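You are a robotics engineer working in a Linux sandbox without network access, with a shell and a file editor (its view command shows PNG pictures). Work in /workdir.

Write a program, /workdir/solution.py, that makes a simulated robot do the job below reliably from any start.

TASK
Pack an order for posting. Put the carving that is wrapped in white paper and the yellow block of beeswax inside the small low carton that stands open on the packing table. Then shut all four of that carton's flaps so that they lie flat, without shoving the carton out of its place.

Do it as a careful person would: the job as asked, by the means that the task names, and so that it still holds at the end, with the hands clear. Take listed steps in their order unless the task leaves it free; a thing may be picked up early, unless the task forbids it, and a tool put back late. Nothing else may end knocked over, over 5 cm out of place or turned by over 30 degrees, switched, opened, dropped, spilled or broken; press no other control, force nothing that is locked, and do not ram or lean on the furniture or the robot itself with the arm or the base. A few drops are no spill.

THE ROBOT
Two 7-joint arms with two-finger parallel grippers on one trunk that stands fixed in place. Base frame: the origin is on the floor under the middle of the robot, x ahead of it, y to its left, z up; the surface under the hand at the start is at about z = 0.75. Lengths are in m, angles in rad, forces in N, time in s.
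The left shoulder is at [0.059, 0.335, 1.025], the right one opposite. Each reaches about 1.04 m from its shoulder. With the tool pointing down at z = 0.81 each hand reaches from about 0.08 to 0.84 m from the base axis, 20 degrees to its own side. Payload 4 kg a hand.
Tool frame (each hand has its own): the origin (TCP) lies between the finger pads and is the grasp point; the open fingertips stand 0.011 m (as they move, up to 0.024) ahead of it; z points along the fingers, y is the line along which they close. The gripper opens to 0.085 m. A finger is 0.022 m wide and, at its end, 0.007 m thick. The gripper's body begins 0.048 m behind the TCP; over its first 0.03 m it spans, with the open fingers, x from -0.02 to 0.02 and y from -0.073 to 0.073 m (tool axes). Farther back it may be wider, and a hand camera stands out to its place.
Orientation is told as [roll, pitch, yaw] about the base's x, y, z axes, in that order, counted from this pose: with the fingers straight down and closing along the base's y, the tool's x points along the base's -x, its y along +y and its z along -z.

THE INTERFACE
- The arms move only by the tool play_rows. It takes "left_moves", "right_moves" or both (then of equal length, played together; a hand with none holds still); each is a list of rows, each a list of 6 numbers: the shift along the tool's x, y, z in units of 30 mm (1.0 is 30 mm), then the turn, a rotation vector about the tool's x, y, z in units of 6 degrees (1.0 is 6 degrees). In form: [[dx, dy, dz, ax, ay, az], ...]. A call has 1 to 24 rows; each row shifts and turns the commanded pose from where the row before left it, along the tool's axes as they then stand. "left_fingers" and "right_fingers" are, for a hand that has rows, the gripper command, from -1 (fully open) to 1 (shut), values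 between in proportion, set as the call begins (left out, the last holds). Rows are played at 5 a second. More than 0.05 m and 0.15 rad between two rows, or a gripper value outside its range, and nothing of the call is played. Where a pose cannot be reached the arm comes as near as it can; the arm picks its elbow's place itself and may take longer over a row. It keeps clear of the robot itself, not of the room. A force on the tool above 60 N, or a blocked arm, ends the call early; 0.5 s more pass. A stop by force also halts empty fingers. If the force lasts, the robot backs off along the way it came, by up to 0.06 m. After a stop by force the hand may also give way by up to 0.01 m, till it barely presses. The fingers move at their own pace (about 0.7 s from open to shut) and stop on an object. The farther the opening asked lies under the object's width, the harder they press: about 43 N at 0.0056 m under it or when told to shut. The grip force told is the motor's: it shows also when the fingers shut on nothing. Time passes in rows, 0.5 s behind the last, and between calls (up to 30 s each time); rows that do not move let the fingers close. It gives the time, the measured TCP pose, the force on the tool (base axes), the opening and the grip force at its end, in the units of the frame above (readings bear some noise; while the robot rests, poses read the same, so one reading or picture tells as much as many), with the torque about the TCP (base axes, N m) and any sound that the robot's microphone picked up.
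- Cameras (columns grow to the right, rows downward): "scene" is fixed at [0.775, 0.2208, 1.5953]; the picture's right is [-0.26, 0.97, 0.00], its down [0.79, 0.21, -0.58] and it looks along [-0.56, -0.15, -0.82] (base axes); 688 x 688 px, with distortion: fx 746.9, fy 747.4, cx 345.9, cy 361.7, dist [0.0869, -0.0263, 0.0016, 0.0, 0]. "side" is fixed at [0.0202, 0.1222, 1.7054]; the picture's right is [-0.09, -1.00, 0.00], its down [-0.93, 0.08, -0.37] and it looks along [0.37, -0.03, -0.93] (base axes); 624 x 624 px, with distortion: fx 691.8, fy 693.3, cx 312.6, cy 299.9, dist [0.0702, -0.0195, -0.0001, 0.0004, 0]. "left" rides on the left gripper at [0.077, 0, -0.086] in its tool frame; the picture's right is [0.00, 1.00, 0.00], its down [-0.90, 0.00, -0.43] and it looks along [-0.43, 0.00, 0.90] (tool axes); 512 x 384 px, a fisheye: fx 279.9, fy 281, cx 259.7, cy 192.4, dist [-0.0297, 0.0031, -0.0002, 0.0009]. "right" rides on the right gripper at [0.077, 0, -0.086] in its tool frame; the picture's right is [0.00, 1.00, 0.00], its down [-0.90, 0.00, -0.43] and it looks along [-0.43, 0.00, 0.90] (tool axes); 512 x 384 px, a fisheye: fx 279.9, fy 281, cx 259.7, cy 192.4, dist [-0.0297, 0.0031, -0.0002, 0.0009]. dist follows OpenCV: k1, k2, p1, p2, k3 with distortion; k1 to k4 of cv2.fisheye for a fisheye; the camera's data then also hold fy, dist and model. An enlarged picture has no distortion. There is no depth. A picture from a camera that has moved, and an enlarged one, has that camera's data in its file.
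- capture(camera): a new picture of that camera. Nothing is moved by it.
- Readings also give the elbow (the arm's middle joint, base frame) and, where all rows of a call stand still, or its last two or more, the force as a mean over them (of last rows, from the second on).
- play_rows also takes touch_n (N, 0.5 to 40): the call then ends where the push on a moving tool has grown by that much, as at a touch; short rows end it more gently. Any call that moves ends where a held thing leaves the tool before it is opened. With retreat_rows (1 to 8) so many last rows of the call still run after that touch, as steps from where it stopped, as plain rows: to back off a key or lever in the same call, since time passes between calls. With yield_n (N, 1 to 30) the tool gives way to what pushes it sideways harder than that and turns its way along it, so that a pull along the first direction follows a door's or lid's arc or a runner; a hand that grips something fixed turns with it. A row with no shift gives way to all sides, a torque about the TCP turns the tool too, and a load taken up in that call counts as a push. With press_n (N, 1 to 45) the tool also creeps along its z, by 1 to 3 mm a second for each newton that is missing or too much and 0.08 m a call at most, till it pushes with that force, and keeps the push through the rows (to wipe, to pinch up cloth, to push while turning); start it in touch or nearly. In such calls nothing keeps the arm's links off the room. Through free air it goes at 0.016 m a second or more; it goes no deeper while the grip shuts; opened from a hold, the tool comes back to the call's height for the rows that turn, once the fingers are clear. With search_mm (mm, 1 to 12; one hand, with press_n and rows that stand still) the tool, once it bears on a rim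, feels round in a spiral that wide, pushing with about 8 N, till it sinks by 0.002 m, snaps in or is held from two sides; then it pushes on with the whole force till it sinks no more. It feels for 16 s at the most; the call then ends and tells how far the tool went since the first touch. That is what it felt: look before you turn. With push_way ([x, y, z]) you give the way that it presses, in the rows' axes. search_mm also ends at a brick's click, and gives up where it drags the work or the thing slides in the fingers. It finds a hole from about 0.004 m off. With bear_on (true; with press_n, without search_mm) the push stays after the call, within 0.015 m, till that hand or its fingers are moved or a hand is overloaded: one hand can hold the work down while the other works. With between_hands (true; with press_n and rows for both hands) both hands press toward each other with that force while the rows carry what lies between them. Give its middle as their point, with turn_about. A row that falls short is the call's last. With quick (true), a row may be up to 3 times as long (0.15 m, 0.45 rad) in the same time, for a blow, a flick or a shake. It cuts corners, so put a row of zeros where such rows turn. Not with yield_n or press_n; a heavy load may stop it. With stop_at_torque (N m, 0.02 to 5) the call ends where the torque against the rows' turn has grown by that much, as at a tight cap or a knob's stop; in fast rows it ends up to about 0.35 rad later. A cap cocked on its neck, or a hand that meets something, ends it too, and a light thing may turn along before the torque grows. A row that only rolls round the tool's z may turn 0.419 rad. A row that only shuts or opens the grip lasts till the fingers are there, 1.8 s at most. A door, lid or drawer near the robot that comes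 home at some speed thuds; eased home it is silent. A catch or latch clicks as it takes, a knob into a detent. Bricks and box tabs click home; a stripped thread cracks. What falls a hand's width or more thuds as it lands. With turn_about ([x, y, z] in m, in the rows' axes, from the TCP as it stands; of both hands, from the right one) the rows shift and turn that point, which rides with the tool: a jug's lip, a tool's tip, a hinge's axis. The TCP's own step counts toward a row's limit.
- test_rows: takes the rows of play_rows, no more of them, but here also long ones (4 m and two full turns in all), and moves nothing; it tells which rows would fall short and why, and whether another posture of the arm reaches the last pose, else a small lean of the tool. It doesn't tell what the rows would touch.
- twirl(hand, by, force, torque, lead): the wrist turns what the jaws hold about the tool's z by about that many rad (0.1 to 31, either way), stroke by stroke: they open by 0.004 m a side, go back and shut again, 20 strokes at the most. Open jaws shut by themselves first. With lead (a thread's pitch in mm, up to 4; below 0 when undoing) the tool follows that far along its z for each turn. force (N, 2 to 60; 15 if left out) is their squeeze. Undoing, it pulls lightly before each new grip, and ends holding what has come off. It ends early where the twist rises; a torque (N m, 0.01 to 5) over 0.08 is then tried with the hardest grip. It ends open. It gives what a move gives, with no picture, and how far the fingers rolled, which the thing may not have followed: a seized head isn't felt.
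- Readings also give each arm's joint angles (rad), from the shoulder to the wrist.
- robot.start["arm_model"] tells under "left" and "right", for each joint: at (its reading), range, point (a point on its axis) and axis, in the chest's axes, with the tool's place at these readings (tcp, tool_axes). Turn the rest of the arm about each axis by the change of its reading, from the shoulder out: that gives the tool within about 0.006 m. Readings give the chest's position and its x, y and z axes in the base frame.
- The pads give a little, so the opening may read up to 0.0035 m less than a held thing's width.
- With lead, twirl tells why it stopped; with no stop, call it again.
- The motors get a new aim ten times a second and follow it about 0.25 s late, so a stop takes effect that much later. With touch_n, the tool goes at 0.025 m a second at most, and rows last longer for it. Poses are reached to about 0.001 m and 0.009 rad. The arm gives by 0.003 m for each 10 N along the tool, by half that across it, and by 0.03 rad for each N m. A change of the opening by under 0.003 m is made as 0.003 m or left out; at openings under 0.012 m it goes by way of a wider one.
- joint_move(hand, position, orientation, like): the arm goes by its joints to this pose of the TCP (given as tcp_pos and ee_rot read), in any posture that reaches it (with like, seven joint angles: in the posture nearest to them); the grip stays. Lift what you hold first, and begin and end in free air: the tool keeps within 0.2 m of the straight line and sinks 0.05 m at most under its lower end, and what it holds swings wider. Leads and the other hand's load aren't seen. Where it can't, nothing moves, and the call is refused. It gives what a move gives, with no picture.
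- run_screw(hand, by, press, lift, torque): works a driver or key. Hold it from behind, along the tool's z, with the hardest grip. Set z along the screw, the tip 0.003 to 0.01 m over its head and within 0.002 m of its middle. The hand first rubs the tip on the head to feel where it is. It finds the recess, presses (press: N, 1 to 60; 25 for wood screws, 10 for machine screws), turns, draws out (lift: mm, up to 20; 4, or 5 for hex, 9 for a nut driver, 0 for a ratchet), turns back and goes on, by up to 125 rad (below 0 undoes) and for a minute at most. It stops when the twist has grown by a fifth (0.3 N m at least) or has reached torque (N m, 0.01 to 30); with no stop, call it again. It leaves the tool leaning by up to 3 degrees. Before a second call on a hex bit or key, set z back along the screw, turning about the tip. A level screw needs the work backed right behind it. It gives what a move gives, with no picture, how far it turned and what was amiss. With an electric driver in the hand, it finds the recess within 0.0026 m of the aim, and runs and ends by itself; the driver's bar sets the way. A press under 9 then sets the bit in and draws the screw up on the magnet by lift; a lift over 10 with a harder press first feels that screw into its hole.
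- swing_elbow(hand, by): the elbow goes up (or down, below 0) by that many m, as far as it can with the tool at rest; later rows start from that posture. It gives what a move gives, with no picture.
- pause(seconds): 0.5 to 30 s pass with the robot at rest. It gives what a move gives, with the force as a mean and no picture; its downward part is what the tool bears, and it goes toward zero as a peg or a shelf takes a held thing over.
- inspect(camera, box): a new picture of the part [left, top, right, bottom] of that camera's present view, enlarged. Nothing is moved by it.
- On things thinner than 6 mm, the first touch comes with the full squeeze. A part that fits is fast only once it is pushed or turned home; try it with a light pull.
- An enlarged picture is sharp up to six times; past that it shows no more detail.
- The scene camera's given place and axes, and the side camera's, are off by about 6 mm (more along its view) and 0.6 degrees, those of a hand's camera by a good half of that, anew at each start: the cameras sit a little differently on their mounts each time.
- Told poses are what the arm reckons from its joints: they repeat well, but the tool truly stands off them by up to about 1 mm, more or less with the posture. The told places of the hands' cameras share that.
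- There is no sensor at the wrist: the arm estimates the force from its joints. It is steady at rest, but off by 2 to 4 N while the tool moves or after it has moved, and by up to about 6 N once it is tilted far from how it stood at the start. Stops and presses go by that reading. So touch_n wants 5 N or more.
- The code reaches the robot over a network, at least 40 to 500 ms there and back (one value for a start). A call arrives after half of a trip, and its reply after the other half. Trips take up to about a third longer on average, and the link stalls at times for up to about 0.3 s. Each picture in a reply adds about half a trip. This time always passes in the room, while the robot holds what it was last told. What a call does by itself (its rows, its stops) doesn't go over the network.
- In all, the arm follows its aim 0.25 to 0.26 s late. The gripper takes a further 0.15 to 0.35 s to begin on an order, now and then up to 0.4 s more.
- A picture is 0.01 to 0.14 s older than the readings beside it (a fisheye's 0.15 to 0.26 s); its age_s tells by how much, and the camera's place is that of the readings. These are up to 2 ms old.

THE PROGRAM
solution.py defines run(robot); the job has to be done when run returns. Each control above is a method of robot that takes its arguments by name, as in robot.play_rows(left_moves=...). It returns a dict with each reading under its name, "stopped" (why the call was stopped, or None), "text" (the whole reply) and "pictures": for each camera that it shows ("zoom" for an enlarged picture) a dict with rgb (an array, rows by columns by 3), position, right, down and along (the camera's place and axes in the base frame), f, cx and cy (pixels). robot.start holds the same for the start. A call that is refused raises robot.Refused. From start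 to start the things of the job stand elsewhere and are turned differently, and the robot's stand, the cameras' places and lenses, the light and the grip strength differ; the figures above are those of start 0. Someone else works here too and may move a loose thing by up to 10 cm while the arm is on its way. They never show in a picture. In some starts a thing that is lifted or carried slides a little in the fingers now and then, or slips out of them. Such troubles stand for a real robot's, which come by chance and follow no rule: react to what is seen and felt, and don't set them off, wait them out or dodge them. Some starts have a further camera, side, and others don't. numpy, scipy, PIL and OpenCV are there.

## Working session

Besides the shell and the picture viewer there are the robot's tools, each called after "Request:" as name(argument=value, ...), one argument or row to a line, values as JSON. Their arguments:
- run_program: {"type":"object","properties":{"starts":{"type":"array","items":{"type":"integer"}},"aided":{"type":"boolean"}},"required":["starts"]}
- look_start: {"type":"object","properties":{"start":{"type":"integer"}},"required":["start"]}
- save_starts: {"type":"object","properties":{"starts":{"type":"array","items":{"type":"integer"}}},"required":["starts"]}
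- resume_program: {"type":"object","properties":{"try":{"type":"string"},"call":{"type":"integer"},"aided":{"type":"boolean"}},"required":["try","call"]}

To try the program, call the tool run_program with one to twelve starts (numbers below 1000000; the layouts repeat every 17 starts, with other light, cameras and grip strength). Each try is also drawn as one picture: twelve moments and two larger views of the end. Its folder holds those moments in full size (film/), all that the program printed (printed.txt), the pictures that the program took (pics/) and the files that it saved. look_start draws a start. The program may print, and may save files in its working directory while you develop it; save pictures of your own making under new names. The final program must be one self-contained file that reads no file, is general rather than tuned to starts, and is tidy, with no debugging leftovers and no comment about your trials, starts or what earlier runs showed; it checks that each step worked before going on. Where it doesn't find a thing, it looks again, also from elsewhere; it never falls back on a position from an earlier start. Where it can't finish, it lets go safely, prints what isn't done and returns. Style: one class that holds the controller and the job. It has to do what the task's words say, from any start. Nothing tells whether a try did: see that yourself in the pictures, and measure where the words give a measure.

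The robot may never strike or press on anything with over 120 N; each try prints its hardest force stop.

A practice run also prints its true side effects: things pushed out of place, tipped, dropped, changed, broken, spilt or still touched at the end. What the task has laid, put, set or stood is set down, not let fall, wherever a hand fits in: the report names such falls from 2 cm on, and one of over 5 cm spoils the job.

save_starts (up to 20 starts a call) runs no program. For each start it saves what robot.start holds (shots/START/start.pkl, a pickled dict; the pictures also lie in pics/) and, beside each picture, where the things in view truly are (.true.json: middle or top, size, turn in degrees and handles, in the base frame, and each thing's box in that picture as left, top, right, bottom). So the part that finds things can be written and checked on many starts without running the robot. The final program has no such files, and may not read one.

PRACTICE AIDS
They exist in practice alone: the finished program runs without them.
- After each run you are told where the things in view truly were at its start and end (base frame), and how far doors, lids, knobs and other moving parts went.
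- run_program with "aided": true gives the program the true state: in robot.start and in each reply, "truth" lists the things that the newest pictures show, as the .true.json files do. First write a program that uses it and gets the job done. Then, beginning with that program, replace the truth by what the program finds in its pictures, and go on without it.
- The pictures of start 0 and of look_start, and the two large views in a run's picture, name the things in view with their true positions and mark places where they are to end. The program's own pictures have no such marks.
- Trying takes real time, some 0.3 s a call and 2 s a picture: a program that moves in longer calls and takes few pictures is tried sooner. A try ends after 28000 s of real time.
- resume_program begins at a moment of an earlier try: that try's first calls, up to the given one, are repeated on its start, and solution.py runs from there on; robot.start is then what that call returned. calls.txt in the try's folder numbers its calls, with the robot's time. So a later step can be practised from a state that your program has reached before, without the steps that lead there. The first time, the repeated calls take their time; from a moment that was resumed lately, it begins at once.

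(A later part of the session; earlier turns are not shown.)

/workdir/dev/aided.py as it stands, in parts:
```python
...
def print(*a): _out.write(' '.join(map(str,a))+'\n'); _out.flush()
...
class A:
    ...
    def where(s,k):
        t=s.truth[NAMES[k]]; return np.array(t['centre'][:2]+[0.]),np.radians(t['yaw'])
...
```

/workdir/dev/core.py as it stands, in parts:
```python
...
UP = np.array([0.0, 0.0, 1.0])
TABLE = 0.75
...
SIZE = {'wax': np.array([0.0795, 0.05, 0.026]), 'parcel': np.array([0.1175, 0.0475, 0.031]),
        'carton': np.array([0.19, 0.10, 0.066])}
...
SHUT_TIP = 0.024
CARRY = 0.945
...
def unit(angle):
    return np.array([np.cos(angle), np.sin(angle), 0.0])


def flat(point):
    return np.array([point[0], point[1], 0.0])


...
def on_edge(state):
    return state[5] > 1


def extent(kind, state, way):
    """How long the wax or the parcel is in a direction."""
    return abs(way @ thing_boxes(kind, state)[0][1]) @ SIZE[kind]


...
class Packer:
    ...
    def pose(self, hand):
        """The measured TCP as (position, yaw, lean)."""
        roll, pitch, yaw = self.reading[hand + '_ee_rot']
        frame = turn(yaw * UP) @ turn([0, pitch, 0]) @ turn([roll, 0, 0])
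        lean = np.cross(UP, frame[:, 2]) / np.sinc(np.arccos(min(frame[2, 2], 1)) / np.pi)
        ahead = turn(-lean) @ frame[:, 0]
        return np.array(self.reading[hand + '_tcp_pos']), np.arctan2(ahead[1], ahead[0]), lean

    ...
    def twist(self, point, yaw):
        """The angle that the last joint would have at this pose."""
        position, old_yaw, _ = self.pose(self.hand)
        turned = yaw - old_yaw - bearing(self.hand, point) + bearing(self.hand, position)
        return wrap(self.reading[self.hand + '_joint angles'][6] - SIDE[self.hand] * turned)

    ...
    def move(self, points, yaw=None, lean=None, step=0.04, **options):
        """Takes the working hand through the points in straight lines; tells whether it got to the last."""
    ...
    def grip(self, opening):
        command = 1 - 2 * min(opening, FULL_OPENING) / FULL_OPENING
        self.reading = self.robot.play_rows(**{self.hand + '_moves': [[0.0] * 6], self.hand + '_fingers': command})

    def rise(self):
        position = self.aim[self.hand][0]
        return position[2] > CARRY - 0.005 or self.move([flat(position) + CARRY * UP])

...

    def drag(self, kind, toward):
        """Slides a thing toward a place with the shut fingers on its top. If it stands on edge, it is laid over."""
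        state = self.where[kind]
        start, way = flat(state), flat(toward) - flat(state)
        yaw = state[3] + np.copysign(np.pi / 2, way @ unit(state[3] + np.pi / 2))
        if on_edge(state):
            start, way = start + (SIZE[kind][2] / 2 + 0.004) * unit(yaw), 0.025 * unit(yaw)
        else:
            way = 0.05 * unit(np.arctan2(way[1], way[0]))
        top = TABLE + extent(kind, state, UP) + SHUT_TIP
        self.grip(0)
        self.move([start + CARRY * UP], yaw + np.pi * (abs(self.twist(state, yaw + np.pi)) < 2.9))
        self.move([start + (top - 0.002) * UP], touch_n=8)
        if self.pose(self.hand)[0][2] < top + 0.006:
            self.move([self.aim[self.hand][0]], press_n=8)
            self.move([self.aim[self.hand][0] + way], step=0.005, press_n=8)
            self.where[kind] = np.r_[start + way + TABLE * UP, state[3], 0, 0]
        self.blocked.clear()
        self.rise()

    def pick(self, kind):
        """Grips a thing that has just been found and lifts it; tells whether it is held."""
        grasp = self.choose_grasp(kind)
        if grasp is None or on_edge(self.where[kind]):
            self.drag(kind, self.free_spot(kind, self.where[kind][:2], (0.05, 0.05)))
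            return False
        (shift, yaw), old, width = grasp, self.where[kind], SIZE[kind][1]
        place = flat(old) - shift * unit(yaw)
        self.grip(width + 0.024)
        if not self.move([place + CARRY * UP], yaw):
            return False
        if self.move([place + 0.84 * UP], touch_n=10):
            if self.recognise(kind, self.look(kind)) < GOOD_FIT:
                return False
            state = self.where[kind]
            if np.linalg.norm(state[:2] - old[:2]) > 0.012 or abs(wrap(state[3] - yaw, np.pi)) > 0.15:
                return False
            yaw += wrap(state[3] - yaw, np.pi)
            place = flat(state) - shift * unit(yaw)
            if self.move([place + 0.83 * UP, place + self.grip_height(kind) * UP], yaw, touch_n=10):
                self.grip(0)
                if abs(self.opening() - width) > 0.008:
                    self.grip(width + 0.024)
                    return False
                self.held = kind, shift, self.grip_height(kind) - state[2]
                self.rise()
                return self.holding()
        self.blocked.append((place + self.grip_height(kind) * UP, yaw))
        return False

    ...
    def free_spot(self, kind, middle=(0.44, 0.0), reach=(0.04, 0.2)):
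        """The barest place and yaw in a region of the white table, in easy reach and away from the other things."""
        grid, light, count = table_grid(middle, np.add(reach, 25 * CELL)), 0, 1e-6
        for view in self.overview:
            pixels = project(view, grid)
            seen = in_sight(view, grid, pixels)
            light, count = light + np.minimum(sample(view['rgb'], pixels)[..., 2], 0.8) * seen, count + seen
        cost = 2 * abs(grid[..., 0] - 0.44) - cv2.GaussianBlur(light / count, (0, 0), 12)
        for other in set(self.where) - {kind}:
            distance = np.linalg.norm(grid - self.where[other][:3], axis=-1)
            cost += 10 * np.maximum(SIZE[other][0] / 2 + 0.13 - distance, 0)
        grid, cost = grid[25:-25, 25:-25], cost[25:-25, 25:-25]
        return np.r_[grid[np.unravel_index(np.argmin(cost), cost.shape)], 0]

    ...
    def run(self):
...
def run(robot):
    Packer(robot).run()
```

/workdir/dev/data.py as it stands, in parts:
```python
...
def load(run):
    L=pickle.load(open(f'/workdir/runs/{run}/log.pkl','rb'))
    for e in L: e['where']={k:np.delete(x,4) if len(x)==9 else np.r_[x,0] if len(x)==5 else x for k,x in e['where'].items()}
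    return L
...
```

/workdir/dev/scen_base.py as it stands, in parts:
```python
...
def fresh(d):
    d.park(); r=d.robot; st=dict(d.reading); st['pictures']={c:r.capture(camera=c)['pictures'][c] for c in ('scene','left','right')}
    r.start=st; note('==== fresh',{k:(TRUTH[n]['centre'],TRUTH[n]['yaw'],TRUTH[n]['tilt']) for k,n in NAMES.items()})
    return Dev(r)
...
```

```bash
cd /workdir; cp dev/core.py solution.py; cat dev/wrap.py; echo ------; cat dev/scen_base.py; echo -----; cat dev/scen_drop.py; echo ----; cat dev/brief.py; ls runs | tail -30
```

```text
import pickle, time, traceback
exec(open('/workdir/dev/core.py').read())
NAMES={'wax':'beeswax block','parcel':'carving wrapped in paper','carton':'flat table carton'}
_out=open('notes.txt','w'); LOG=[]; TRUTH={}
np.set_printoptions(precision=1,suppress=True,linewidth=170)
def note(*a): _out.write(' '.join(map(str,a))+'\n'); _out.flush()
def tstate(kind):
    t=TRUTH.get(NAMES[kind])
    if not t: return None
    s=[t['centre'][0],t['centre'][1],t['foot_top_z'][0],np.radians(t['yaw'])]+([] if kind=='carton' else [np.radians(t['tilt']),0])
    if kind=='carton': s+=list(np.radians([TRUTH.get('flat table carton %s flap'%k,{'now':110})['now'] for k in('second short','first short','front long','back long')]))
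    return np.array(s)
def err(kind,s):
    t=tstate(kind)
    if t is None: return str(np.round(s,3).tolist())
    return f'err {(s-t)[:3]*1000} {np.degrees(wrap(s[3]-t[3],np.pi)):.1f} tilt {np.degrees(t[4])*(kind!='carton'):.0f}'+(f' flaps {np.degrees(s[4:]).round()} true {np.degrees(t[4:])}' if kind=='carton' else '')
class Proxy:
    def __init__(s,r): s.r=r; s.start=r.start; s.Refused=r.Refused; s.n=0; s.t=0; s.see(r.start)
    def see(s,o):
        for t in o.get('truth') or []:
            if 'top' not in t: TRUTH[t['name']]=t
        s.t=o.get('t',s.t)
    def __getattr__(s,n):
        def f(**k):
            o=getattr(s.r,n)(**k); s.n+=1; s.see(o); return o
        return f
class Dev(Packer):
    depth=0
    def say(s,*a): note('%3d %5.1f'%(s.robot.n,s.robot.t),' '*s.depth,*a)
    def view_of(s,camera,picture):
        v=Packer.view_of(s,camera,picture)
        LOG.append(dict(tag=s.stack[-1] if s.stack else 'start',cam=camera,pic=picture,truth=dict(TRUTH),read={k:x for k,x in s.reading.items() if k not in('pictures','truth','text','arm_model')},mount=v['mount'],where={k:x.copy() for k,x in s.where.items()},held=s.held))
        v['n']=len(LOG)-1; return v
    def move(s,points,*a,**k):
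        ok=Packer.move(s,points,*a,**k)
        if not ok: s.say('MOVE short',np.round(points[-1],3).tolist(),(s.pose(s.hand)[0]-points[-1])*1000,str(s.reading['stopped'])[:40],s.reading[s.hand+'_force'],'' if s.reading['stopped'] else (s.reading[s.hand+'_joint angles'],[l for l in s.reading['text'].split('\n') if not l.startswith(('t:','left_','right_','chest','left joints','right joints'))]))
        return ok
    stack=[]
def traced(name,extra=None):
    def f(s,*a,**k):
        s.stack.append(name+''.join('_'+x for x in a if isinstance(x,str))); s.depth+=1
        try: r=getattr(Packer,name)(s,*a,**k)
        finally: s.depth-=1; s.stack.pop()
        s.say(name,[x for x in a if isinstance(x,(str,int))],s.hand,'->',r,extra(s,*a) if extra else ''); return r
    setattr(Dev,name,f)
traced('recognise',lambda s,k,v:f"#{v['n']} share {match(v,k,s.where[k]):.2f} {err(k,s.where[k])}")
traced('measure_carton',lambda s:f"{err('carton',s.where['carton'])} mount {s.mounts.get(s.hand,np.zeros(6))*1000}")
traced('measure_grip',lambda s,v:f"#{v['n']} held {np.array(s.held[1:])*1000} {err(*s.in_hand())} carton {match(v,'carton',s.where['carton']):.2f} {err('carton',s.where['carton'])}")
traced('pick',lambda s,k:f"{s.held} w {s.opening()} q {s.reading[s.hand+'_joint angles']}")
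traced('fold',lambda s,n:f"h {(s.pose(s.hand)[0]-s.by_flap(n,-0.036,0))[2]*1000:.1f}")
traced('make_room',lambda s:np.array(s.wax_in_carton()[1:])*1000)
traced('flaps_seen_up',lambda s,a:err('carton',s.where['carton']))
traced('shut_flaps',lambda s:err('carton',s.where['carton']))
for n in('locate','choose_grasp','put_in','set_down','set_aside','drag','free_spot'): traced(n)
def run(robot):
    d=Dev(Proxy(robot))
    try: JOB(d)
    except Exception: print(traceback.format_exc()[-700:])
    finally: pickle.dump(LOG,open('log.pkl','wb'))
def JOB(d): d.run()
------
exec(open('/workdir/dev/wrap.py').read())
def prep(d):
    d.overview=[d.view_of(c,p) for c,p in d.robot.start['pictures'].items()]
    for h in SIDE: d.hand=h; d.park(by_joints=True)
    for k in SIZE: d.where[k]=tstate(k); d.where[k][2]=TABLE
def take(d,kind,hand):
    d.use(hand)
    for _ in range(4):
        d.locate(kind)
        if d.pick(kind): return
def drop(d,xy,yaw,z,roll=0,pitch=0):
    p=np.r_[xy,0]; yaw=d.easy_yaw(p,yaw)
    d.move([p+CARRY*UP],yaw); lean=unit(yaw)*roll+unit(yaw+np.pi/2)*pitch if roll or pitch else None
    if lean is not None: d.move([p+CARRY*UP],yaw,lean)
    d.move([p+z*UP],yaw,lean,touch_n=10); d.grip(0.058); d.held=None; d.move([p+CARRY*UP],yaw,lean); d.move([p+CARRY*UP])
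def fresh(d):
    d.park(); r=d.robot; st=dict(d.reading); st['pictures']={c:r.capture(camera=c)['pictures'][c] for c in ('scene','left','right')}
    r.start=st; note('==== fresh',{k:(TRUTH[n]['centre'],TRUTH[n]['yaw'],TRUTH[n]['tilt']) for k,n in NAMES.items()})
    return Dev(r)
def layout():
    c=TRUTH['flat table carton']['centre']
    return min({4:(.418,.026),5:(.403,.198),6:(.433,.053),7:(.363,.021),8:(.405,-.035),9:(.373,-.079),10:(.368,-.104),11:(.497,-.128),12:(.575,-.206),14:(.414,.066),16:(.4,.033)}.items(),key=lambda kv:np.hypot(kv[1][0]-c[0],kv[1][1]-c[1]))[0]
def beside(d,x,y):
    c=d.where['carton']; return (c[:3]+turn(c[3]*UP)@[x,y,0])[:2]
-----
exec(open('/workdir/dev/scen_base.py').read())
# layout -> kind, along, across, yaw offset (deg)
CASES={4:('wax',0,0.022,0),5:('wax',0.0,0.01,40),6:('wax',0,0,90),7:('parcel',0.03,0,0),8:('parcel',0,0.025,20),9:('wax',0.045,0,0),10:('parcel',-0.025,0,0),14:('parcel',0,0,50),16:('wax',0,-0.03,60)}
def JOB(d):
    kind,a,b,dy=CASES[layout()]; done=[]
    orig=Dev.put_in
    def put_in(s,k):
        if k!=kind or done: return orig(s,k)
        done.append(1)
        place,yaw,_=s.berth(k); c=s.where['carton']
        along=s.wax_in_carton()[0] if k=='parcel' else np.sign((place-c[:3])@unit(c[3]))*unit(c[3])
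        place=place+a*along+b*np.cross(UP,along); yaw=s.easy_yaw(place,yaw+np.radians(dy))
        s.move([place+CARRY*UP],yaw); s.grip(0.06); s.grip(0); s.holding(); s.look('carton')
        note('DROPPED',{k:(TRUTH[n]['centre'],TRUTH[n]['yaw'],TRUTH[n]['tilt']) for k,n in NAMES.items()},np.degrees(tstate('carton')[4:]))
    Dev.put_in=put_in
    d.run()
----
import sys,re
for d in sys.argv[1:]:
    t=open(d+'/notes.txt').read().split('\n'); out=[]
    for l in t:
        m=re.search(r"recognise \['(\w)\w+'\] \w+ -> ([\d.]+) #(\d+) share ([\d.]+) err \[(.*?)\] (\S+)",l)
        if m:
            e=[float(x) for x in m[5].split()]; out.append(f"{m[1]}{'' if float(m[2])>0.8 else '!'+m[3]}:{m[4][1:] if m[4]<'1' else '1'}/{(e[0]**2+e[1]**2)**.5:.0f}")
        elif 'MOVE' in l: out.append('<'+re.sub(r'\s+',' ',l)[:95]+'>') if 'hand): the force' not in l else out.append('T')
        elif ' fold ' in l: out.append('f'+l.split('h ')[-1]+('' if 'True' in l else '!'))
        elif ' pick ' in l: out.append('PICK'+('' if '-> True' in l else '!')+' q1='+re.search(r'q \[(.*?),',l)[1][:5])
        elif 'make_room' in l: out.append('room'+re.sub(r'\s+',' ',l.split('None')[-1]))
        elif 'measure_grip' in l: out.append('grip'+re.sub(r'\s+',' ',re.search(r'err \[.*?\]',l)[0][3:]))
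        elif '====' in l: out=[l[11:]+chr(10)]
        elif 'flaps_seen_up' in l: out.append('up'+re.search(r'-> (\[.*?\])',l)[1]+re.sub(r'\s+',' ',re.search(r'err (\[.*?\])',l)[1]))
        elif re.search('set_aside|drag|free_spot',l): out.append(l.split()[2])
    print(d[5:],' '.join(out))
016_start19
016_start20
016_start30
016_start32
017_start4
017_start5
017_start6
017_start7
017_start8
017_start9
018_start10
018_start14
018_start16
019_start10
019_start16
020_start16
021_start100
021_start101
021_start102
021_start103
021_start104
021_start105
021_start106
021_start107
021_start108
022_start102
022_start119
022_start120
022_start136
022_start153
```

```bash
cd /workdir; ls runs/022_start153 runs/022_start153/film; sed -n 1,50p runs/022_start153/notes.txt | cut -c1-220; head -60 runs/022_start153/calls.txt | cut -c1-160
```

```text
runs/022_start153:
calls.txt
film
film.png
log.pkl
notes.txt
pics
printed.txt
solution.py

runs/022_start153/film:
00_0s.png
01_24s.png
02_45s.png
03_61s.png
04_79s.png
05_99s.png
06_121s.png
07_147s.png
08_176s.png
09_211s.png
10_252s.png
11_283s.png
  8  29.5   recognise ['carton'] left -> 0.7501855492591858 #7 share 0.76 err [-2.4 -4.   0. ] 0.2 tilt 0 flaps [114. 111. 109. 110.] true [110. 110. 110. 110.]
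  8  29.5  measure_carton [] left -> None err [ 0.1 -1.3  0. ] 0.1 tilt 0 flaps [110. 111. 110. 110.] true [110. 110. 110. 110.] mount [-0.6  2.8 -1.2 -2.4 -0.4 -0. ]
 10  36.6   recognise ['wax'] left -> 1.0 #8 share 1.00 err [ 0.3 -1.8  0. ] -0.2 tilt 0
 10  36.6  locate ['wax'] left -> None 
 10  36.6   choose_grasp ['wax'] left -> (np.float64(0.0), np.float64(3.801469495233338)) 
 14  44.8   recognise ['wax'] left -> 0.0 #9 share 0.85 err [ 0.2 -1.6  0. ] -0.0 tilt 0
 14  44.8  pick ['wax'] left -> False None w 0.0745 q [-0.368, 0.494, -0.248, 2.007, 0.194, 0.66, -0.665]
 17  49.7    recognise ['carton'] left -> 0.8846553564071655 #10 share 0.88 err [ 0.7 -1.   0. ] 0.1 tilt 0 flaps [107. 114. 110. 110.] true [110. 110. 110. 110.]
 17  49.7   locate ['carton'] left -> None 
 17  49.7  measure_carton [] left -> None err [ 0.7 -1.   0. ] 0.1 tilt 0 flaps [107. 114. 110. 110.] true [110. 110. 110. 110.] mount [-0.6  2.8 -1.2 -2.4 -0.4 -0. ]
 19  52.7   recognise ['wax'] left -> 1.0 #11 share 1.00 err [-0.9 -2.   0. ] 0.5 tilt 0
 19  52.7  locate ['wax'] left -> None 
 19  52.7   choose_grasp ['wax'] left -> (np.float64(0.0), np.float64(3.813478507702247)) 
 22  59.6   MOVE short [0.519, 0.365, 0.84] [ 0.3  0.3 29.9] stopped in row 3 (left hand): the force  [-0.9, -1.7, 0.4] 
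 22  59.6  pick ['wax'] left -> False None w 0.0745 q [-0.276, 0.572, -0.286, 1.721, 0.195, 0.869, -0.766]
 25  63.5    recognise ['carton'] left -> 0.8962683081626892 #12 share 0.90 err [ 0.5 -1.9  0. ] 0.1 tilt 0 flaps [106. 114. 110. 111.] true [110. 110. 110. 110.]
 25  63.5   locate ['carton'] left -> None 
 25  63.5  measure_carton [] left -> None err [ 0.5 -1.9  0. ] 0.1 tilt 0 flaps [106. 114. 110. 111.] true [110. 110. 110. 110.] mount [-0.6  2.8 -1.2 -2.4 -0.4 -0. ]
 27  66.5   recognise ['wax'] left -> 0.9696969985961914 #13 share 0.97 err [ 0.6 -1.1  0. ] 0.3 tilt 0
 27  66.5  locate ['wax'] left -> None 
 27  66.5   choose_grasp ['wax'] left -> (np.float64(0.0), np.float64(0.6692852095014573)) 
 30  77.7   MOVE short [0.521, 0.366, 0.84] [-0.3 -0.1 30.3] stopped in row 3 (left hand): the force  [-0.6, -1.1, 0.7] 
 30  77.7  pick ['wax'] left -> False None w 0.0745 q [-0.674, 0.796, -1.0, 1.693, 0.744, 1.08, 1.909]
 33  83.6    recognise ['carton'] left -> 0.8799118399620056 #14 share 0.88 err [ 0.5 -1.   0. ] 0.0 tilt 0 flaps [106. 114. 110. 110.] true [110. 110. 110. 110.]
 33  83.6   locate ['carton'] left -> None 
 33  83.6  measure_carton [] left -> None err [ 0.5 -1.   0. ] 0.0 tilt 0 flaps [106. 114. 110. 110.] true [110. 110. 110. 110.] mount [-0.6  2.8 -1.2 -2.4 -0.4 -0. ]
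 35  86.7   recognise ['wax'] left -> 1.0 #15 share 1.00 err [-0.5 -1.8  0. ] 0.4 tilt 0
 35  86.7  locate ['wax'] left -> None 
 35  86.7   choose_grasp ['wax'] left -> None 
 35  86.7   free_spot ['wax'] left -> [0.5 0.3 0.8 0. ] 
 38  98.8    MOVE short [0.52, 0.365, 0.798] [ 0.8  0.1 19. ] stopped in row 4 (left hand): the force  [0.4, -0.8, 1.0] 
 39 100.5   drag ['wax'] left -> None 
 39 100.5  pick ['wax'] left -> False None w 0.0 q [-0.48, 0.538, -0.623, 1.59, 0.337, 1.126, 0.679]
 41 103.1    recognise ['carton'] left -> 0.862205982208252 #16 share 0.86 err [ 0.8 -1.3  0. ] 0.0 tilt 0 flaps [106. 114. 110. 111.] true [110. 110. 110. 110.]
 41 103.1   locate ['carton'] left -> None 
 41 103.1  measure_carton [] left -> None err [ 0.8 -1.3  0. ] 0.0 tilt 0 flaps [106. 114. 110. 111.] true [110. 110. 110. 110.] mount [-0.6  2.8 -1.2 -2.4 -0.4 -0. ]
 43 106.2   recognise ['wax'] left -> 0.8333333134651184 #17 share 0.83 err [-0.3 -1.4  0. ] 0.5 tilt 0
 43 106.2  locate ['wax'] left -> None 
 43 106.2   choose_grasp ['wax'] left -> (np.float64(0.0), np.float64(3.813408595951479)) 
 46 114.0   MOVE short [0.52, 0.366, 0.84] [ 0.7  0.1 30.1] stopped in row 3 (left hand): the force  [-1.7, -1.8, 1.2] 
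 46 114.0  pick ['wax'] left -> False None w 0.0749 q [-0.227, 0.569, -0.216, 1.714, 0.147, 0.873, -0.719]
 49 118.2    recognise ['carton'] left -> 0.89314204454422 #18 share 0.89 err [ 0.6 -1.5  0. ] 0.1 tilt 0 flaps [107. 115. 110. 111.] true [110. 110. 110. 110.]
 49 118.2   locate ['carton'] left -> None 
 49 118.2  measure_carton [] left -> None err [ 0.6 -1.5  0. ] 0.1 tilt 0 flaps [107. 115. 110. 111.] true [110. 110. 110. 110.] mount [-0.6  2.8 -1.2 -2.4 -0.4 -0. ]
 51 121.3   recognise ['wax'] left -> 0.939393937587738 #19 share 0.94 err [-0.2 -1.1  0. ] 0.4 tilt 0
 51 121.3  locate ['wax'] left -> None 
 51 121.3   choose_grasp ['wax'] left -> (np.float64(0.0), np.float64(0.669517770910402)) 
 54 132.7   MOVE short [0.52, 0.366, 0.84] [ 0.1 -0.8 29.2] stopped in row 3 (left hand): the force  [-0.7, -2.7, 0.3] 
 54 132.7  pick ['wax'] left -> False None w 0.0749 q [-0.649, 0.761, -0.937, 1.707, 0.696, 1.033, 1.943]
 57 138.7    recognise ['carton'] left -> 0.8852185606956482 #20 share 0.89 err [ 1.  -1.2  0. ] 0.0 tilt 0 flaps [106. 114. 110. 111.] true [110. 110. 110. 110.]
1 8.9 s joint_move
2 16.7 s joint_move
3 17.0 s capture
4 17.4 s capture
5 23.6 s play_rows
6 23.8 s capture
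7 29.5 s play_rows
8 29.8 s capture
9 36.6 s play_rows
10 36.9 s capture
11 38.4 s play_rows
12 39.6 s play_rows
13 44.8 s play_rows
14 45.0 s capture
15 46.9 s play_rows
16 49.7 s play_rows
17 50.0 s capture
18 52.7 s play_rows
19 53.0 s capture
20 54.1 s play_rows
21 55.3 s play_rows
22 59.6 s play_rows
23 60.9 s play_rows
24 63.5 s play_rows
25 63.8 s capture
26 66.5 s play_rows
27 66.8 s capture
28 67.9 s play_rows
29 73.5 s play_rows
30 77.7 s play_rows
31 79.0 s play_rows
32 83.6 s play_rows
33 83.9 s capture
34 86.7 s play_rows
35 86.9 s capture
36 89.1 s play_rows
37 92.4 s play_rows
38 98.8 s play_rows
39 100.5 s play_rows
40 103.1 s play_rows
41 103.4 s capture
42 106.2 s play_rows
43 106.5 s capture
44 108.6 s play_rows
45 109.7 s play_rows
46 114.0 s play_rows
47 115.4 s play_rows
48 118.2 s play_rows
49 118.4 s capture
50 121.3 s play_rows
51 121.7 s capture
52 122.8 s play_rows
53 128.4 s play_rows
54 132.7 s play_rows
55 134.1 s play_rows
56 138.7 s play_rows
57 139.0 s capture
58 141.7 s play_rows
59 142.0 s capture
60 143.9 s play_rows
```

View /workdir/runs/022_start153/film.png

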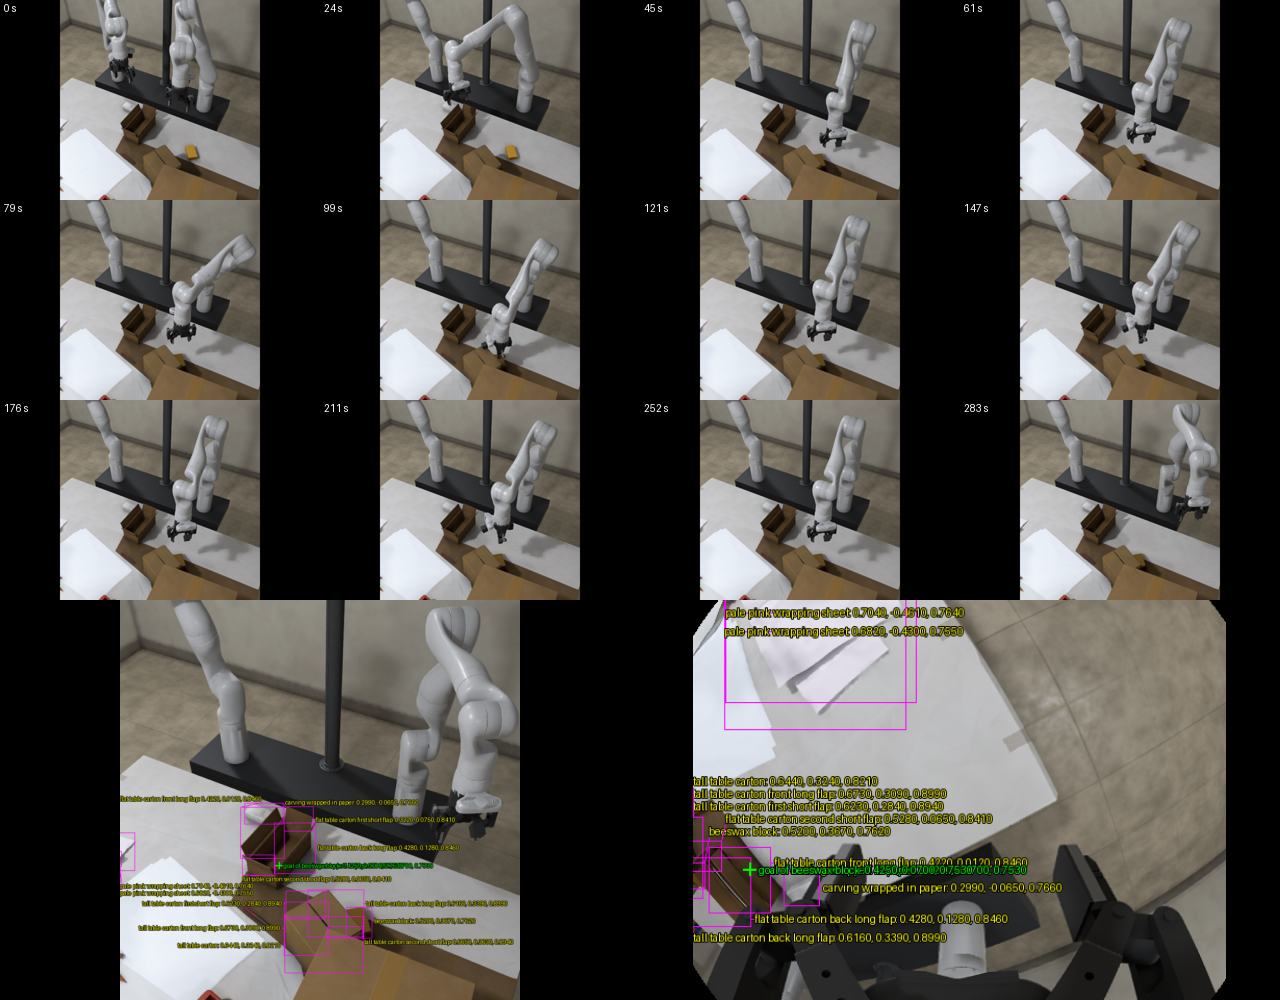

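```bash
cd /workdir; cat dev/data.py; python3 - <<'E'
import pickle,numpy as np,cv2
L=pickle.load(open('runs/022_start153/log.pkl','rb'))
ims=[L[i]['pic']['rgb'] for i in (8,9,11,13,15,17)]
im=np.vstack([np.hstack(ims[:3]),np.hstack(ims[3:])])
cv2.imwrite('dev/t.png',im[...,::-1])
for k,v in L[13]['truth'].items():
    print(k,{a:b for a,b in v.items() if a not in('name','box')})
E
```

```text
import pickle,json,glob,sys
exec(open('/workdir/dev/core.py').read())
np.set_printoptions(precision=2,suppress=True,linewidth=170)
NAMES={'wax':'beeswax block','parcel':'carving wrapped in paper','carton':'flat table carton'}
def tstate(T,kind):
    t=T[NAMES[kind]]
    s=[t['centre'][0],t['centre'][1],t['foot_top_z'][0],np.radians(t['yaw'])]+([] if kind=='carton' else [0,0])
    if kind=='carton': s+=list(np.radians([T.get('flat table carton %s flap'%k,{'now':110})['now'] for k in('second short','first short','front long','back long')]))
    return np.array(s)
class _R: pass
def mkview(e,kind=None):
    r=_R(); r.start=e['read']; p=Packer(r); p.mounts={e['cam']:e.get('mount',np.zeros(6))}; p.hand=e['cam']; p.held=e.get('held'); p.where=e.get('where',{})
    v=p.view_of(e['cam'],e['pic']); v['raw']=e['pic']['rgb']; v['p']=p
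    if kind: p.capture=lambda c:v; p.look(kind)
    return v
def load(run):
    L=pickle.load(open(f'/workdir/runs/{run}/log.pkl','rb'))
    for e in L: e['where']={k:np.delete(x,4) if len(x)==9 else np.r_[x,0] if len(x)==5 else x for k,x in e['where'].items()}
    return L
def draw(view,kind,state,scale=2,im=None,gamma=0.7,label=''):
    if im is None: im=cv2.resize(((view['raw'][:,:,::-1]/255.)**gamma*255).astype(np.uint8),None,fx=scale,fy=scale,interpolation=cv2.INTER_CUBIC)
    e=find_edges(view,kind,state,4)
    if e is not None:
        for t,n,g,w in zip(e['targets'],e['normals'],e['gaps'],e['trust']):
            q=(t-n*g+0.5)*scale-0.5
            cv2.circle(im,(int(q[0]*16),int(q[1]*16)),20,(0,255,0) if w>0.5 and abs(g)<2 else (0,0,255),-1,cv2.LINE_AA,4)
    cv2.putText(im,f'{label} {match(view,kind,state):.2f}',(5,18),0,0.6,(255,0,0),2)
    return im
def tile(ims,n,out='/workdir/dev/t.png'):
    h=max(i.shape[0] for i in ims); w=max(i.shape[1] for i in ims)
    ims=[np.pad(i,((0,h-i.shape[0]),(0,w-i.shape[1]),(0,0))) for i in ims]
    while len(ims)%n: ims.append(np.zeros_like(ims[0]))
    cv2.imwrite(out,np.vstack([np.hstack(ims[k:k+n]) for k in range(0,len(ims),n)]))
carving wrapped in paper {'centre': [0.299, -0.065, 0.766], 'size': [0.12, 0.05, 0.032], 'yaw': 88.0, 'tilt': 0, 'foot_top_z': [0.75, 0.782]}
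beeswax block {'centre': [0.52, 0.367, 0.762], 'size': [0.08, 0.05, 0.025], 'yaw': 38.0, 'tilt': 0, 'foot_top_z': [0.75, 0.775]}
flat table carton first short flap {'centre': [0.322, 0.075, 0.841], 'handles': [[0.316, 0.075, 0.856]], 'moves': 'turns', 'axis': [-0.05, -1.0, 0.0], 'pivot': [0.33, 0.075, 0.818], 'now': 110.0, 'shut_open': [0.0, 110.0]}
flat table carton second short flap {'centre': [0.528, 0.065, 0.841], 'handles': [[0.534, 0.065, 0.856]], 'moves': 'turns', 'axis': [0.05, 1.0, 0.0], 'pivot': [0.52, 0.065, 0.818], 'now': 110.0, 'shut_open': [0.0, 110.0]}
flat table carton front long flap {'centre': [0.422, 0.012, 0.846], 'handles': [[0.422, 0.006, 0.861]], 'moves': 'turns', 'axis': [1.0, -0.05, 0.0], 'pivot': [0.423, 0.02, 0.823], 'now': 110.0, 'shut_open': [0.0, 110.0]}
flat table carton back long flap {'centre': [0.428, 0.128, 0.846], 'handles': [[0.428, 0.134, 0.861]], 'moves': 'turns', 'axis': [-1.0, 0.05, 0.0], 'pivot': [0.427, 0.12, 0.823], 'now': 110.0, 'shut_open': [0.0, 110.0]}
tall table carton back long flap {'centre': [0.613, 0.341, 0.899], 'handles': [[0.632, 0.331, 0.899]], 'moves': 'turns', 'axis': [-0.48, -0.88, 0.0], 'pivot': [0.586, 0.356, 0.899], 'now': -0.0, 'shut_open': [0.0, 110.0]}
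tall table carton first short flap {'centre': [0.62, 0.287, 0.894], 'handles': [[0.63, 0.306, 0.894]], 'moves': 'turns', 'axis': [0.88, -0.48, 0.0], 'pivot': [0.605, 0.26, 0.894], 'now': -0.0, 'shut_open': [0.0, 110.0]}
tall table carton front long flap {'centre': [0.67, 0.311, 0.899], 'handles': [[0.65, 0.321, 0.899]], 'moves': 'turns', 'axis': [0.48, 0.88, 0.0], 'pivot': [0.696, 0.296, 0.899], 'now': -0.0, 'shut_open': [0.0, 110.0]}
tall table carton second short flap {'centre': [0.663, 0.365, 0.894], 'handles': [[0.652, 0.346, 0.894]], 'moves': 'turns', 'axis': [-0.88, 0.48, 0.0], 'pivot': [0.677, 0.392, 0.894], 'now': -0.0, 'shut_open': [0.0, 110.0]}
flat table carton {'centre': [0.425, 0.07, 0.783], 'size': [0.19, 0.1, 0.066], 'yaw': -3.0, 'tilt': 0, 'foot_top_z': [0.75, 0.816]}
tall table carton {'centre': [0.641, 0.326, 0.821], 'size': [0.15, 0.125, 0.142], 'yaw': 61.0, 'tilt': 0, 'foot_top_z': [0.75, 0.892]}
dark red pen {'centre': [0.627, 0.113, 0.757], 'size': [0.1, 0.012, 0.013], 'yaw': 78.0, 'tilt': 9, 'foot_top_z': [0.749, 0.764]}
pale pink wrapping sheet {'centre': [0.682, -0.43, 0.755], 'corners': [[0.562, -0.361, 0.758], [0.572, -0.515, 0.756], [0.803, -0.499, 0.751], [0.793, -0.343, 0.763]], 'top_z': 0.764, 'own_corners': [[0.803, -0.499, 0.751], [0.793, -0.343, 0.763], [0.562, -0.361, 0.758], [0.572, -0.515, 0.756]], 'lies_open': 1.0}
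white wrapping sheet {'centre': [0.756, -0.078, 0.751], 'corners': [[0.574, -0.249, 0.75], [0.836, -0.314, 0.751], [0.938, 0.093, 0.751], [0.676, 0.158, 0.751]], 'top_z': 0.751, 'own_corners': [[0.836, -0.314, 0.751], [0.938, 0.093, 0.751], [0.676, 0.158, 0.751], [0.574, -0.249, 0.75]], 'lies_open': 1.0}
wooden stingray carving {'centre': [0.943, 0.36, 0.783], 'size': [0.103, 0.056, 0.069], 'yaw': -144.0, 'tilt': 4, 'foot_top_z': [0.746, 0.821]}
wooden dark dolphin carving {'centre': [0.915, 0.269, 0.776], 'size': [0.119, 0.098, 0.053], 'yaw': 46.0, 'tilt': 2, 'foot_top_z': [0.747, 0.805]}
```

View /workdir/dev/t.png

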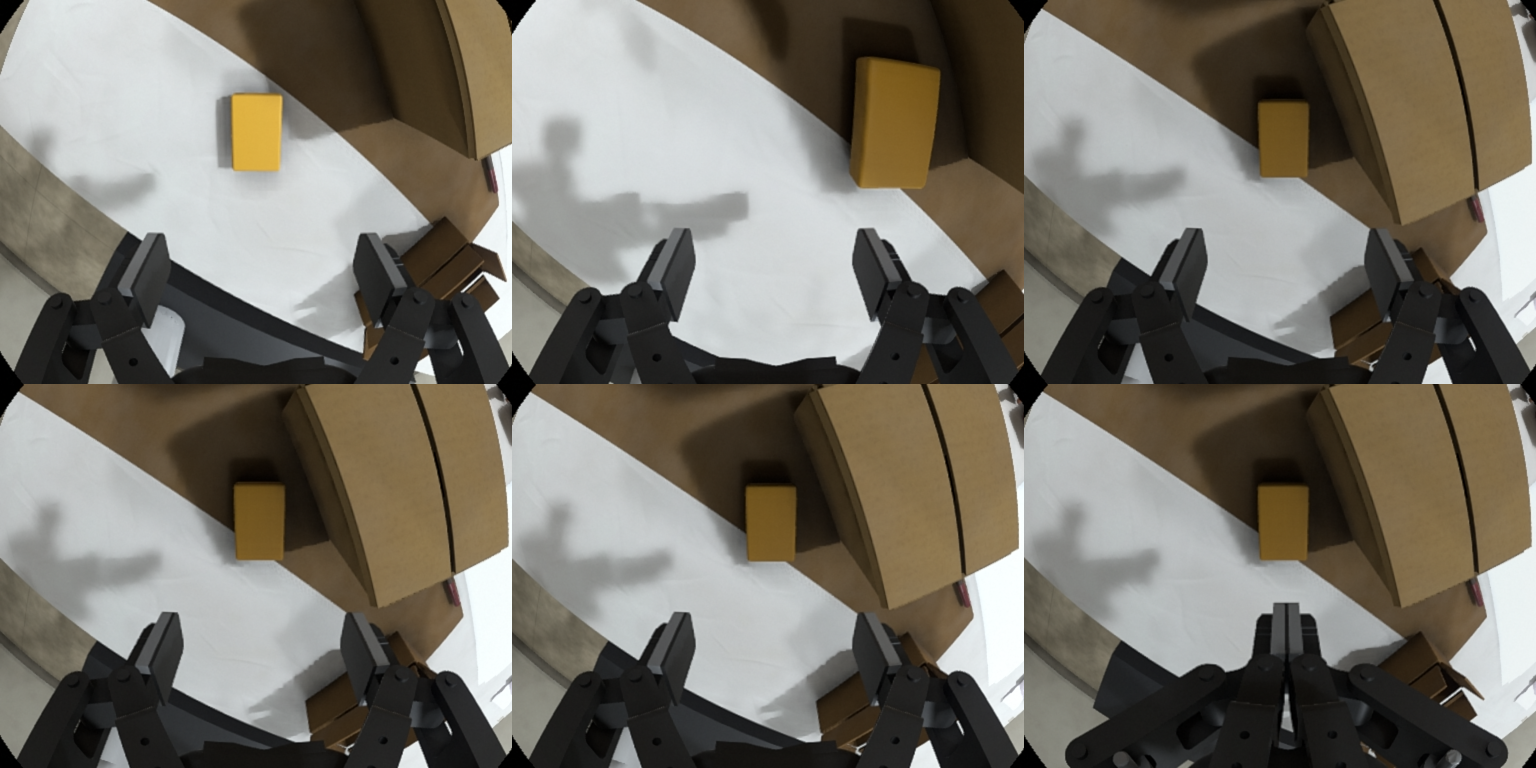

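```bash
cd /workdir; ls shots | tr '\n' ' '; ls shots/0 shots/0/pics; python3 - <<'E'
import json,glob,numpy as np
def poly(t):
    c=np.array(t['centre'][:2]); a=np.radians(t['yaw']); R=np.array([[np.cos(a),-np.sin(a)],[np.sin(a),np.cos(a)]])
    h=np.array(t['size'][:2])/2
    return c,R,h
for s in range(17):
    T={}
    for f in glob.glob(f'shots/{s}/pics/*.true.json'):
        j=json.load(open(f)); j=j if isinstance(j,list) else j.get('things',j)
        for t in j: T[t['name']]=t
    out=[]
    for k in('beeswax block','carving wrapped in paper'):
        if k not in T: out.append(k+'?'); continue
        p=np.array(T[k]['centre'][:2]); near=[]
        for n,t in T.items():
            if n==k or 'size' not in t or 'yaw' not in t: continue
            c,R,h=poly(t); d=np.linalg.norm(np.maximum(abs((p-c)@R)-h,0))
            if d<0.19: near.append(f"{n[:16]} d{d:.2f} h{t['foot_top_z'][1]-0.75:.2f}")
        out.append(f"{k[:4]}{p.round(2).tolist()}: "+'; '.join(near))
    print(s,' | '.join(out))
E
```

```text
0 1 10 11 12 13 14 15 16 2 3 4 5 6 7 8 9 shots/0:
pics
start.pkl

shots/0/pics:
000_left.json
000_left.png
000_left.true.json
000_right.json
000_right.png
000_right.true.json
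000_scene.json
000_scene.png
000_scene.true.json
000_side.json
000_side.png
000_side.true.json
0 bees[0.44, 0.4]: tall table carto d0.15 h0.14 | carv[0.3, -0.06]: flat table carto d0.09 h0.07
1 bees[0.43, 0.48]:  | carv[0.57, -0.17]: 
2 bees[0.44, 0.38]:  | carv[0.52, -0.23]: flat table carto d0.17 h0.07
3 bees[0.31, 0.28]:  | carv[0.37, -0.32]: flat table carto d0.16 h0.07
4 bees[0.5, 0.19]: flat table carto d0.10 h0.07; tall table carto d0.12 h0.14 | carv[0.45, -0.46]: 
5 bees[0.42, 0.42]: flat table carto d0.11 h0.07 | carv[0.45, -0.27]: 
6 bees[0.52, 0.23]: flat table carto d0.10 h0.07; tall table carto d0.10 h0.14; dark red pen d0.17 h0.01 | carv[0.45, -0.19]: flat table carto d0.14 h0.07
7 bees[0.43, 0.24]: flat table carto d0.17 h0.07 | carv[0.44, -0.29]: 
8 bees[0.27, 0.37]:  | carv[0.42, -0.27]: flat table carto d0.13 h0.07
9 bees[0.36, 0.3]:  | carv[0.4, -0.32]: flat table carto d0.18 h0.07
10 bees[0.31, 0.33]:  | carv[0.52, -0.26]: flat table carto d0.11 h0.07
11 bees[0.3, 0.26]:  | carv[0.55, -0.36]: flat table carto d0.14 h0.07
12 bees[0.37, 0.27]:  | carv[0.4, -0.3]: flat table carto d0.14 h0.07
13 bees[0.59, 0.37]: tall table carto d0.09 h0.14 | carv[0.53, -0.46]: 
14 bees[0.41, 0.46]:  | carv[0.51, -0.16]: flat table carto d0.18 h0.07
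15 bees[0.36, 0.08]: flat table carto d0.10 h0.07 | carv[0.39, -0.32]: flat table carto d0.10 h0.07
16 bees[0.36, 0.25]: flat table carto d0.17 h0.07 | carv[0.36, -0.29]: 
```

```bash
cd /workdir; cp dev/core.py dev/core_v5.py; python3 - <<'E'
s=open('dev/core.py').read()
a=s.index('    def drag(self, kind, toward):'); b=s.index('    def pick(self, kind):')
s=s[:a]+'''    def drag(self, kind, toward):
        """Slides a thing toward a place with the shut fingers on its top. If it stands on edge, it is laid over."""
        state, way = self.where[kind], flat(toward) - flat(self.where[kind])
        ahead = state[3] + np.copysign(np.pi / 2, way @ unit(state[3] + np.pi / 2))
        way = 0.025 * unit(ahead) if on_edge(state) else 0.05 * unit(np.arctan2(way[1], way[0]))
        top = TABLE + extent(kind, state, UP) + SHUT_TIP
        self.grip(0)
        # Where something tall stops the hand, it comes down again with its camera turned to another side.
        for side in ahead + np.pi * np.array([0, 1, 0.5, -0.5]):
            if abs(self.twist(state, side + np.pi)) > 2.9:
                continue
            start = flat(state) + (0.017 * unit(ahead) if on_edge(state) else 0.01 * unit(side))
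            self.move([start + CARRY * UP], side + np.pi)
            self.move([start + (top - 0.002) * UP], touch_n=8)
            if self.pose(self.hand)[0][2] < top + 0.006:
                self.move([self.aim[self.hand][0]], press_n=8)
                self.move([self.aim[self.hand][0] + way], step=0.005, press_n=8)
                self.where[kind] = np.r_[flat(state) + way * (1.7 if on_edge(state) else 1) + TABLE * UP, state[3], 0, 0]
                break
            self.rise()
        self.blocked.clear()
        self.rise()

'''+s[b:]
s=s.replace('''        grid, cost = grid[25:-25, 25:-25], cost[25:-25, 25:-25]
''','''        cost[np.linalg.norm((grid[..., :2] - middle) / reach, axis=-1) > 1] = np.inf
''')
s=s.replace('''                self.where[kind] = np.r_[flat(state) + way * (1.7 if on_edge(state) else 1) + TABLE * UP, state[3], 0, 0]
''','''                self.where[kind] = np.r_[start + way + TABLE * UP, state[3], 0, 0]
''')
s=s.replace('(0.017 * unit(ahead) if on_edge(state) else 0.01 * unit(side))','((SIZE[kind][2] / 2 + 0.004) * unit(ahead) if on_edge(state) else 0.01 * unit(side))')
open('dev/core.py','w').write(s)
E
awk 'length>120' dev/core.py
sed -i "s/^for n in('locate','choose_grasp','put_in','set_down','set_aside','drag','free_spot'): traced(n)/for n in('locate','choose_grasp','put_in','set_down','set_aside'): traced(n)\ntraced('drag',lambda s,k,t:f'to {np.round(t[:2],3).tolist()} now {np.round(s.where[k][:2],3).tolist()}')/" dev/wrap.py; tail -9 dev/wrap.py
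cat > solution.py <<'E'
exec(open('/workdir/dev/scen_base.py').read())
def JOB(d):
    d.hand='left'; d.rise(); d.grip(0.085); fresh(d).run()
E
```

```text
traced('shut_flaps',lambda s:err('carton',s.where['carton']))
for n in('locate','choose_grasp','put_in','set_down','set_aside'): traced(n)
traced('drag',lambda s,k,t:f'to {np.round(t[:2],3).tolist()} now {np.round(s.where[k][:2],3).tolist()}')
def run(robot):
    d=Dev(Proxy(robot))
    try: JOB(d)
    except Exception: print(traceback.format_exc()[-700:])
    finally: pickle.dump(LOG,open('log.pkl','wb'))
def JOB(d): d.run()
```

Request:
resume_program(
  try="022_start153",
  call=15,
  aided=true,
)

```text
start 153: the program ran to its end; ended at 1047 s after 532 calls; force stops 0; side effects: none; picture: runs/023_start153/film.png
truly, at the start (base frame, m): carving wrapped in paper middle [0.299, -0.065, 0.766], turned 88.0 degrees; flat table carton top [0.425, 0.07, 0.753], turned -3.0 degrees; beeswax block middle [0.438, 0.402, 0.762], turned 38.0 degrees; flat table carton first short flap middle [0.322, 0.075, 0.841], turned to 110.0 degrees (shut 0.0, open 110.0); flat table carton second short flap middle [0.528, 0.065, 0.841], turned to 110.0 degrees (shut 0.0, open 110.0); flat table carton front long flap middle [0.422, 0.012, 0.846], turned to 110.0 degrees (shut 0.0, open 110.0); flat table carton back long flap middle [0.428, 0.128, 0.846], turned to 110.0 degrees (shut 0.0, open 110.0); tall table carton back long flap middle [0.613, 0.341, 0.899], turned to -0.0 degrees (shut 0.0, open 110.0); tall table carton first short flap middle [0.62, 0.287, 0.894], turned to -0.0 degrees (shut 0.0, open 110.0); tall table carton front long flap middle [0.669, 0.311, 0.899], turned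 to -0.0 degrees (shut 0.0, open 110.0); tall table carton second short flap middle [0.662, 0.365, 0.894], turned to -0.0 degrees (shut 0.0, open 110.0); flat table carton middle [0.425, 0.07, 0.783], turned -3.0 degrees; tall table carton middle [0.641, 0.326, 0.821], turned 61.0 degrees; dark red pen middle [0.627, 0.113, 0.757], turned 78.0 degrees
truly, at the end (base frame, m): carving wrapped in paper middle [0.299, -0.065, 0.766], turned 88.0 degrees; flat table carton top [0.425, 0.07, 0.753], turned -3.0 degrees; beeswax block middle [0.36, 0.074, 0.766], turned -92.0 degrees; flat table carton first short flap middle [0.322, 0.075, 0.841], turned to 110.0 degrees (shut 0.0, open 110.0); flat table carton second short flap middle [0.528, 0.065, 0.841], turned to 110.0 degrees (shut 0.0, open 110.0); flat table carton front long flap middle [0.422, 0.012, 0.846], turned to 110.0 degrees (shut 0.0, open 110.0); flat table carton back long flap middle [0.428, 0.128, 0.846], turned to 110.0 degrees (shut 0.0, open 110.0); tall table carton back long flap middle [0.613, 0.341, 0.899], turned to -0.0 degrees (shut 0.0, open 110.0); tall table carton second short flap middle [0.663, 0.365, 0.894], turned to -0.0 degrees (shut 0.0, open 110.0); tall table carton first short flap middle [0.62, 0.286, 0.894], turned to -0.0 degrees (shut 0.0, open 110.0); tall table carton front long flap middle [0.67, 0.31, 0.899], turned to -0.0 degrees (shut 0.0, open 110.0); tall table carton middle [0.642, 0.326, 0.821], turned 62.0 degrees; pale pink wrapping sheet middle [0.704, -0.461, 0.764], its own corners [[0.769, -0.585, 0.764], [0.795, -0.357, 0.776], [0.638, -0.338, 0.781], [0.613, -0.565, 0.75]], 100% lying open
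truly, parts that move: flat table carton first short flap turns from 0 (shut) to 110 (open) degrees: 110 at the start, 110 to 110 on the way, 110 at the end; flat table carton second short flap turns from 0 (shut) to 110 (open) degrees: 110 at the start, 110 to 110 on the way, 110 at the end; flat table carton front long flap turns from 0 (shut) to 110 (open) degrees: 110 at the start, 110 to 110 on the way, 110 at the end; flat table carton back long flap turns from 0 (shut) to 110 (open) degrees: 110 at the start, 110 to 110 on the way, 110 at the end; tall table carton back long flap turns from 0 (shut) to 110 (open) degrees: -0 at the start, -0 to -0 on the way, -0 at the end; tall table carton first short flap turns from 0 (shut) to 110 (open) degrees: -0 at the start, -0 to -0 on the way, -0 at the end; tall table carton front long flap turns from 0 (shut) to 110 (open) degrees: -0 at the start, -0 to -0 on the way, -0 at the end; tall table carton second short flap turns from 0 (shut) to 110 (open) degrees: -0 at the start, -0 to -0 on the way, -0 at the end
Stopped: the parcel could not be got into the carton. Not done: put the carving into the carton; shut the flaps.
```

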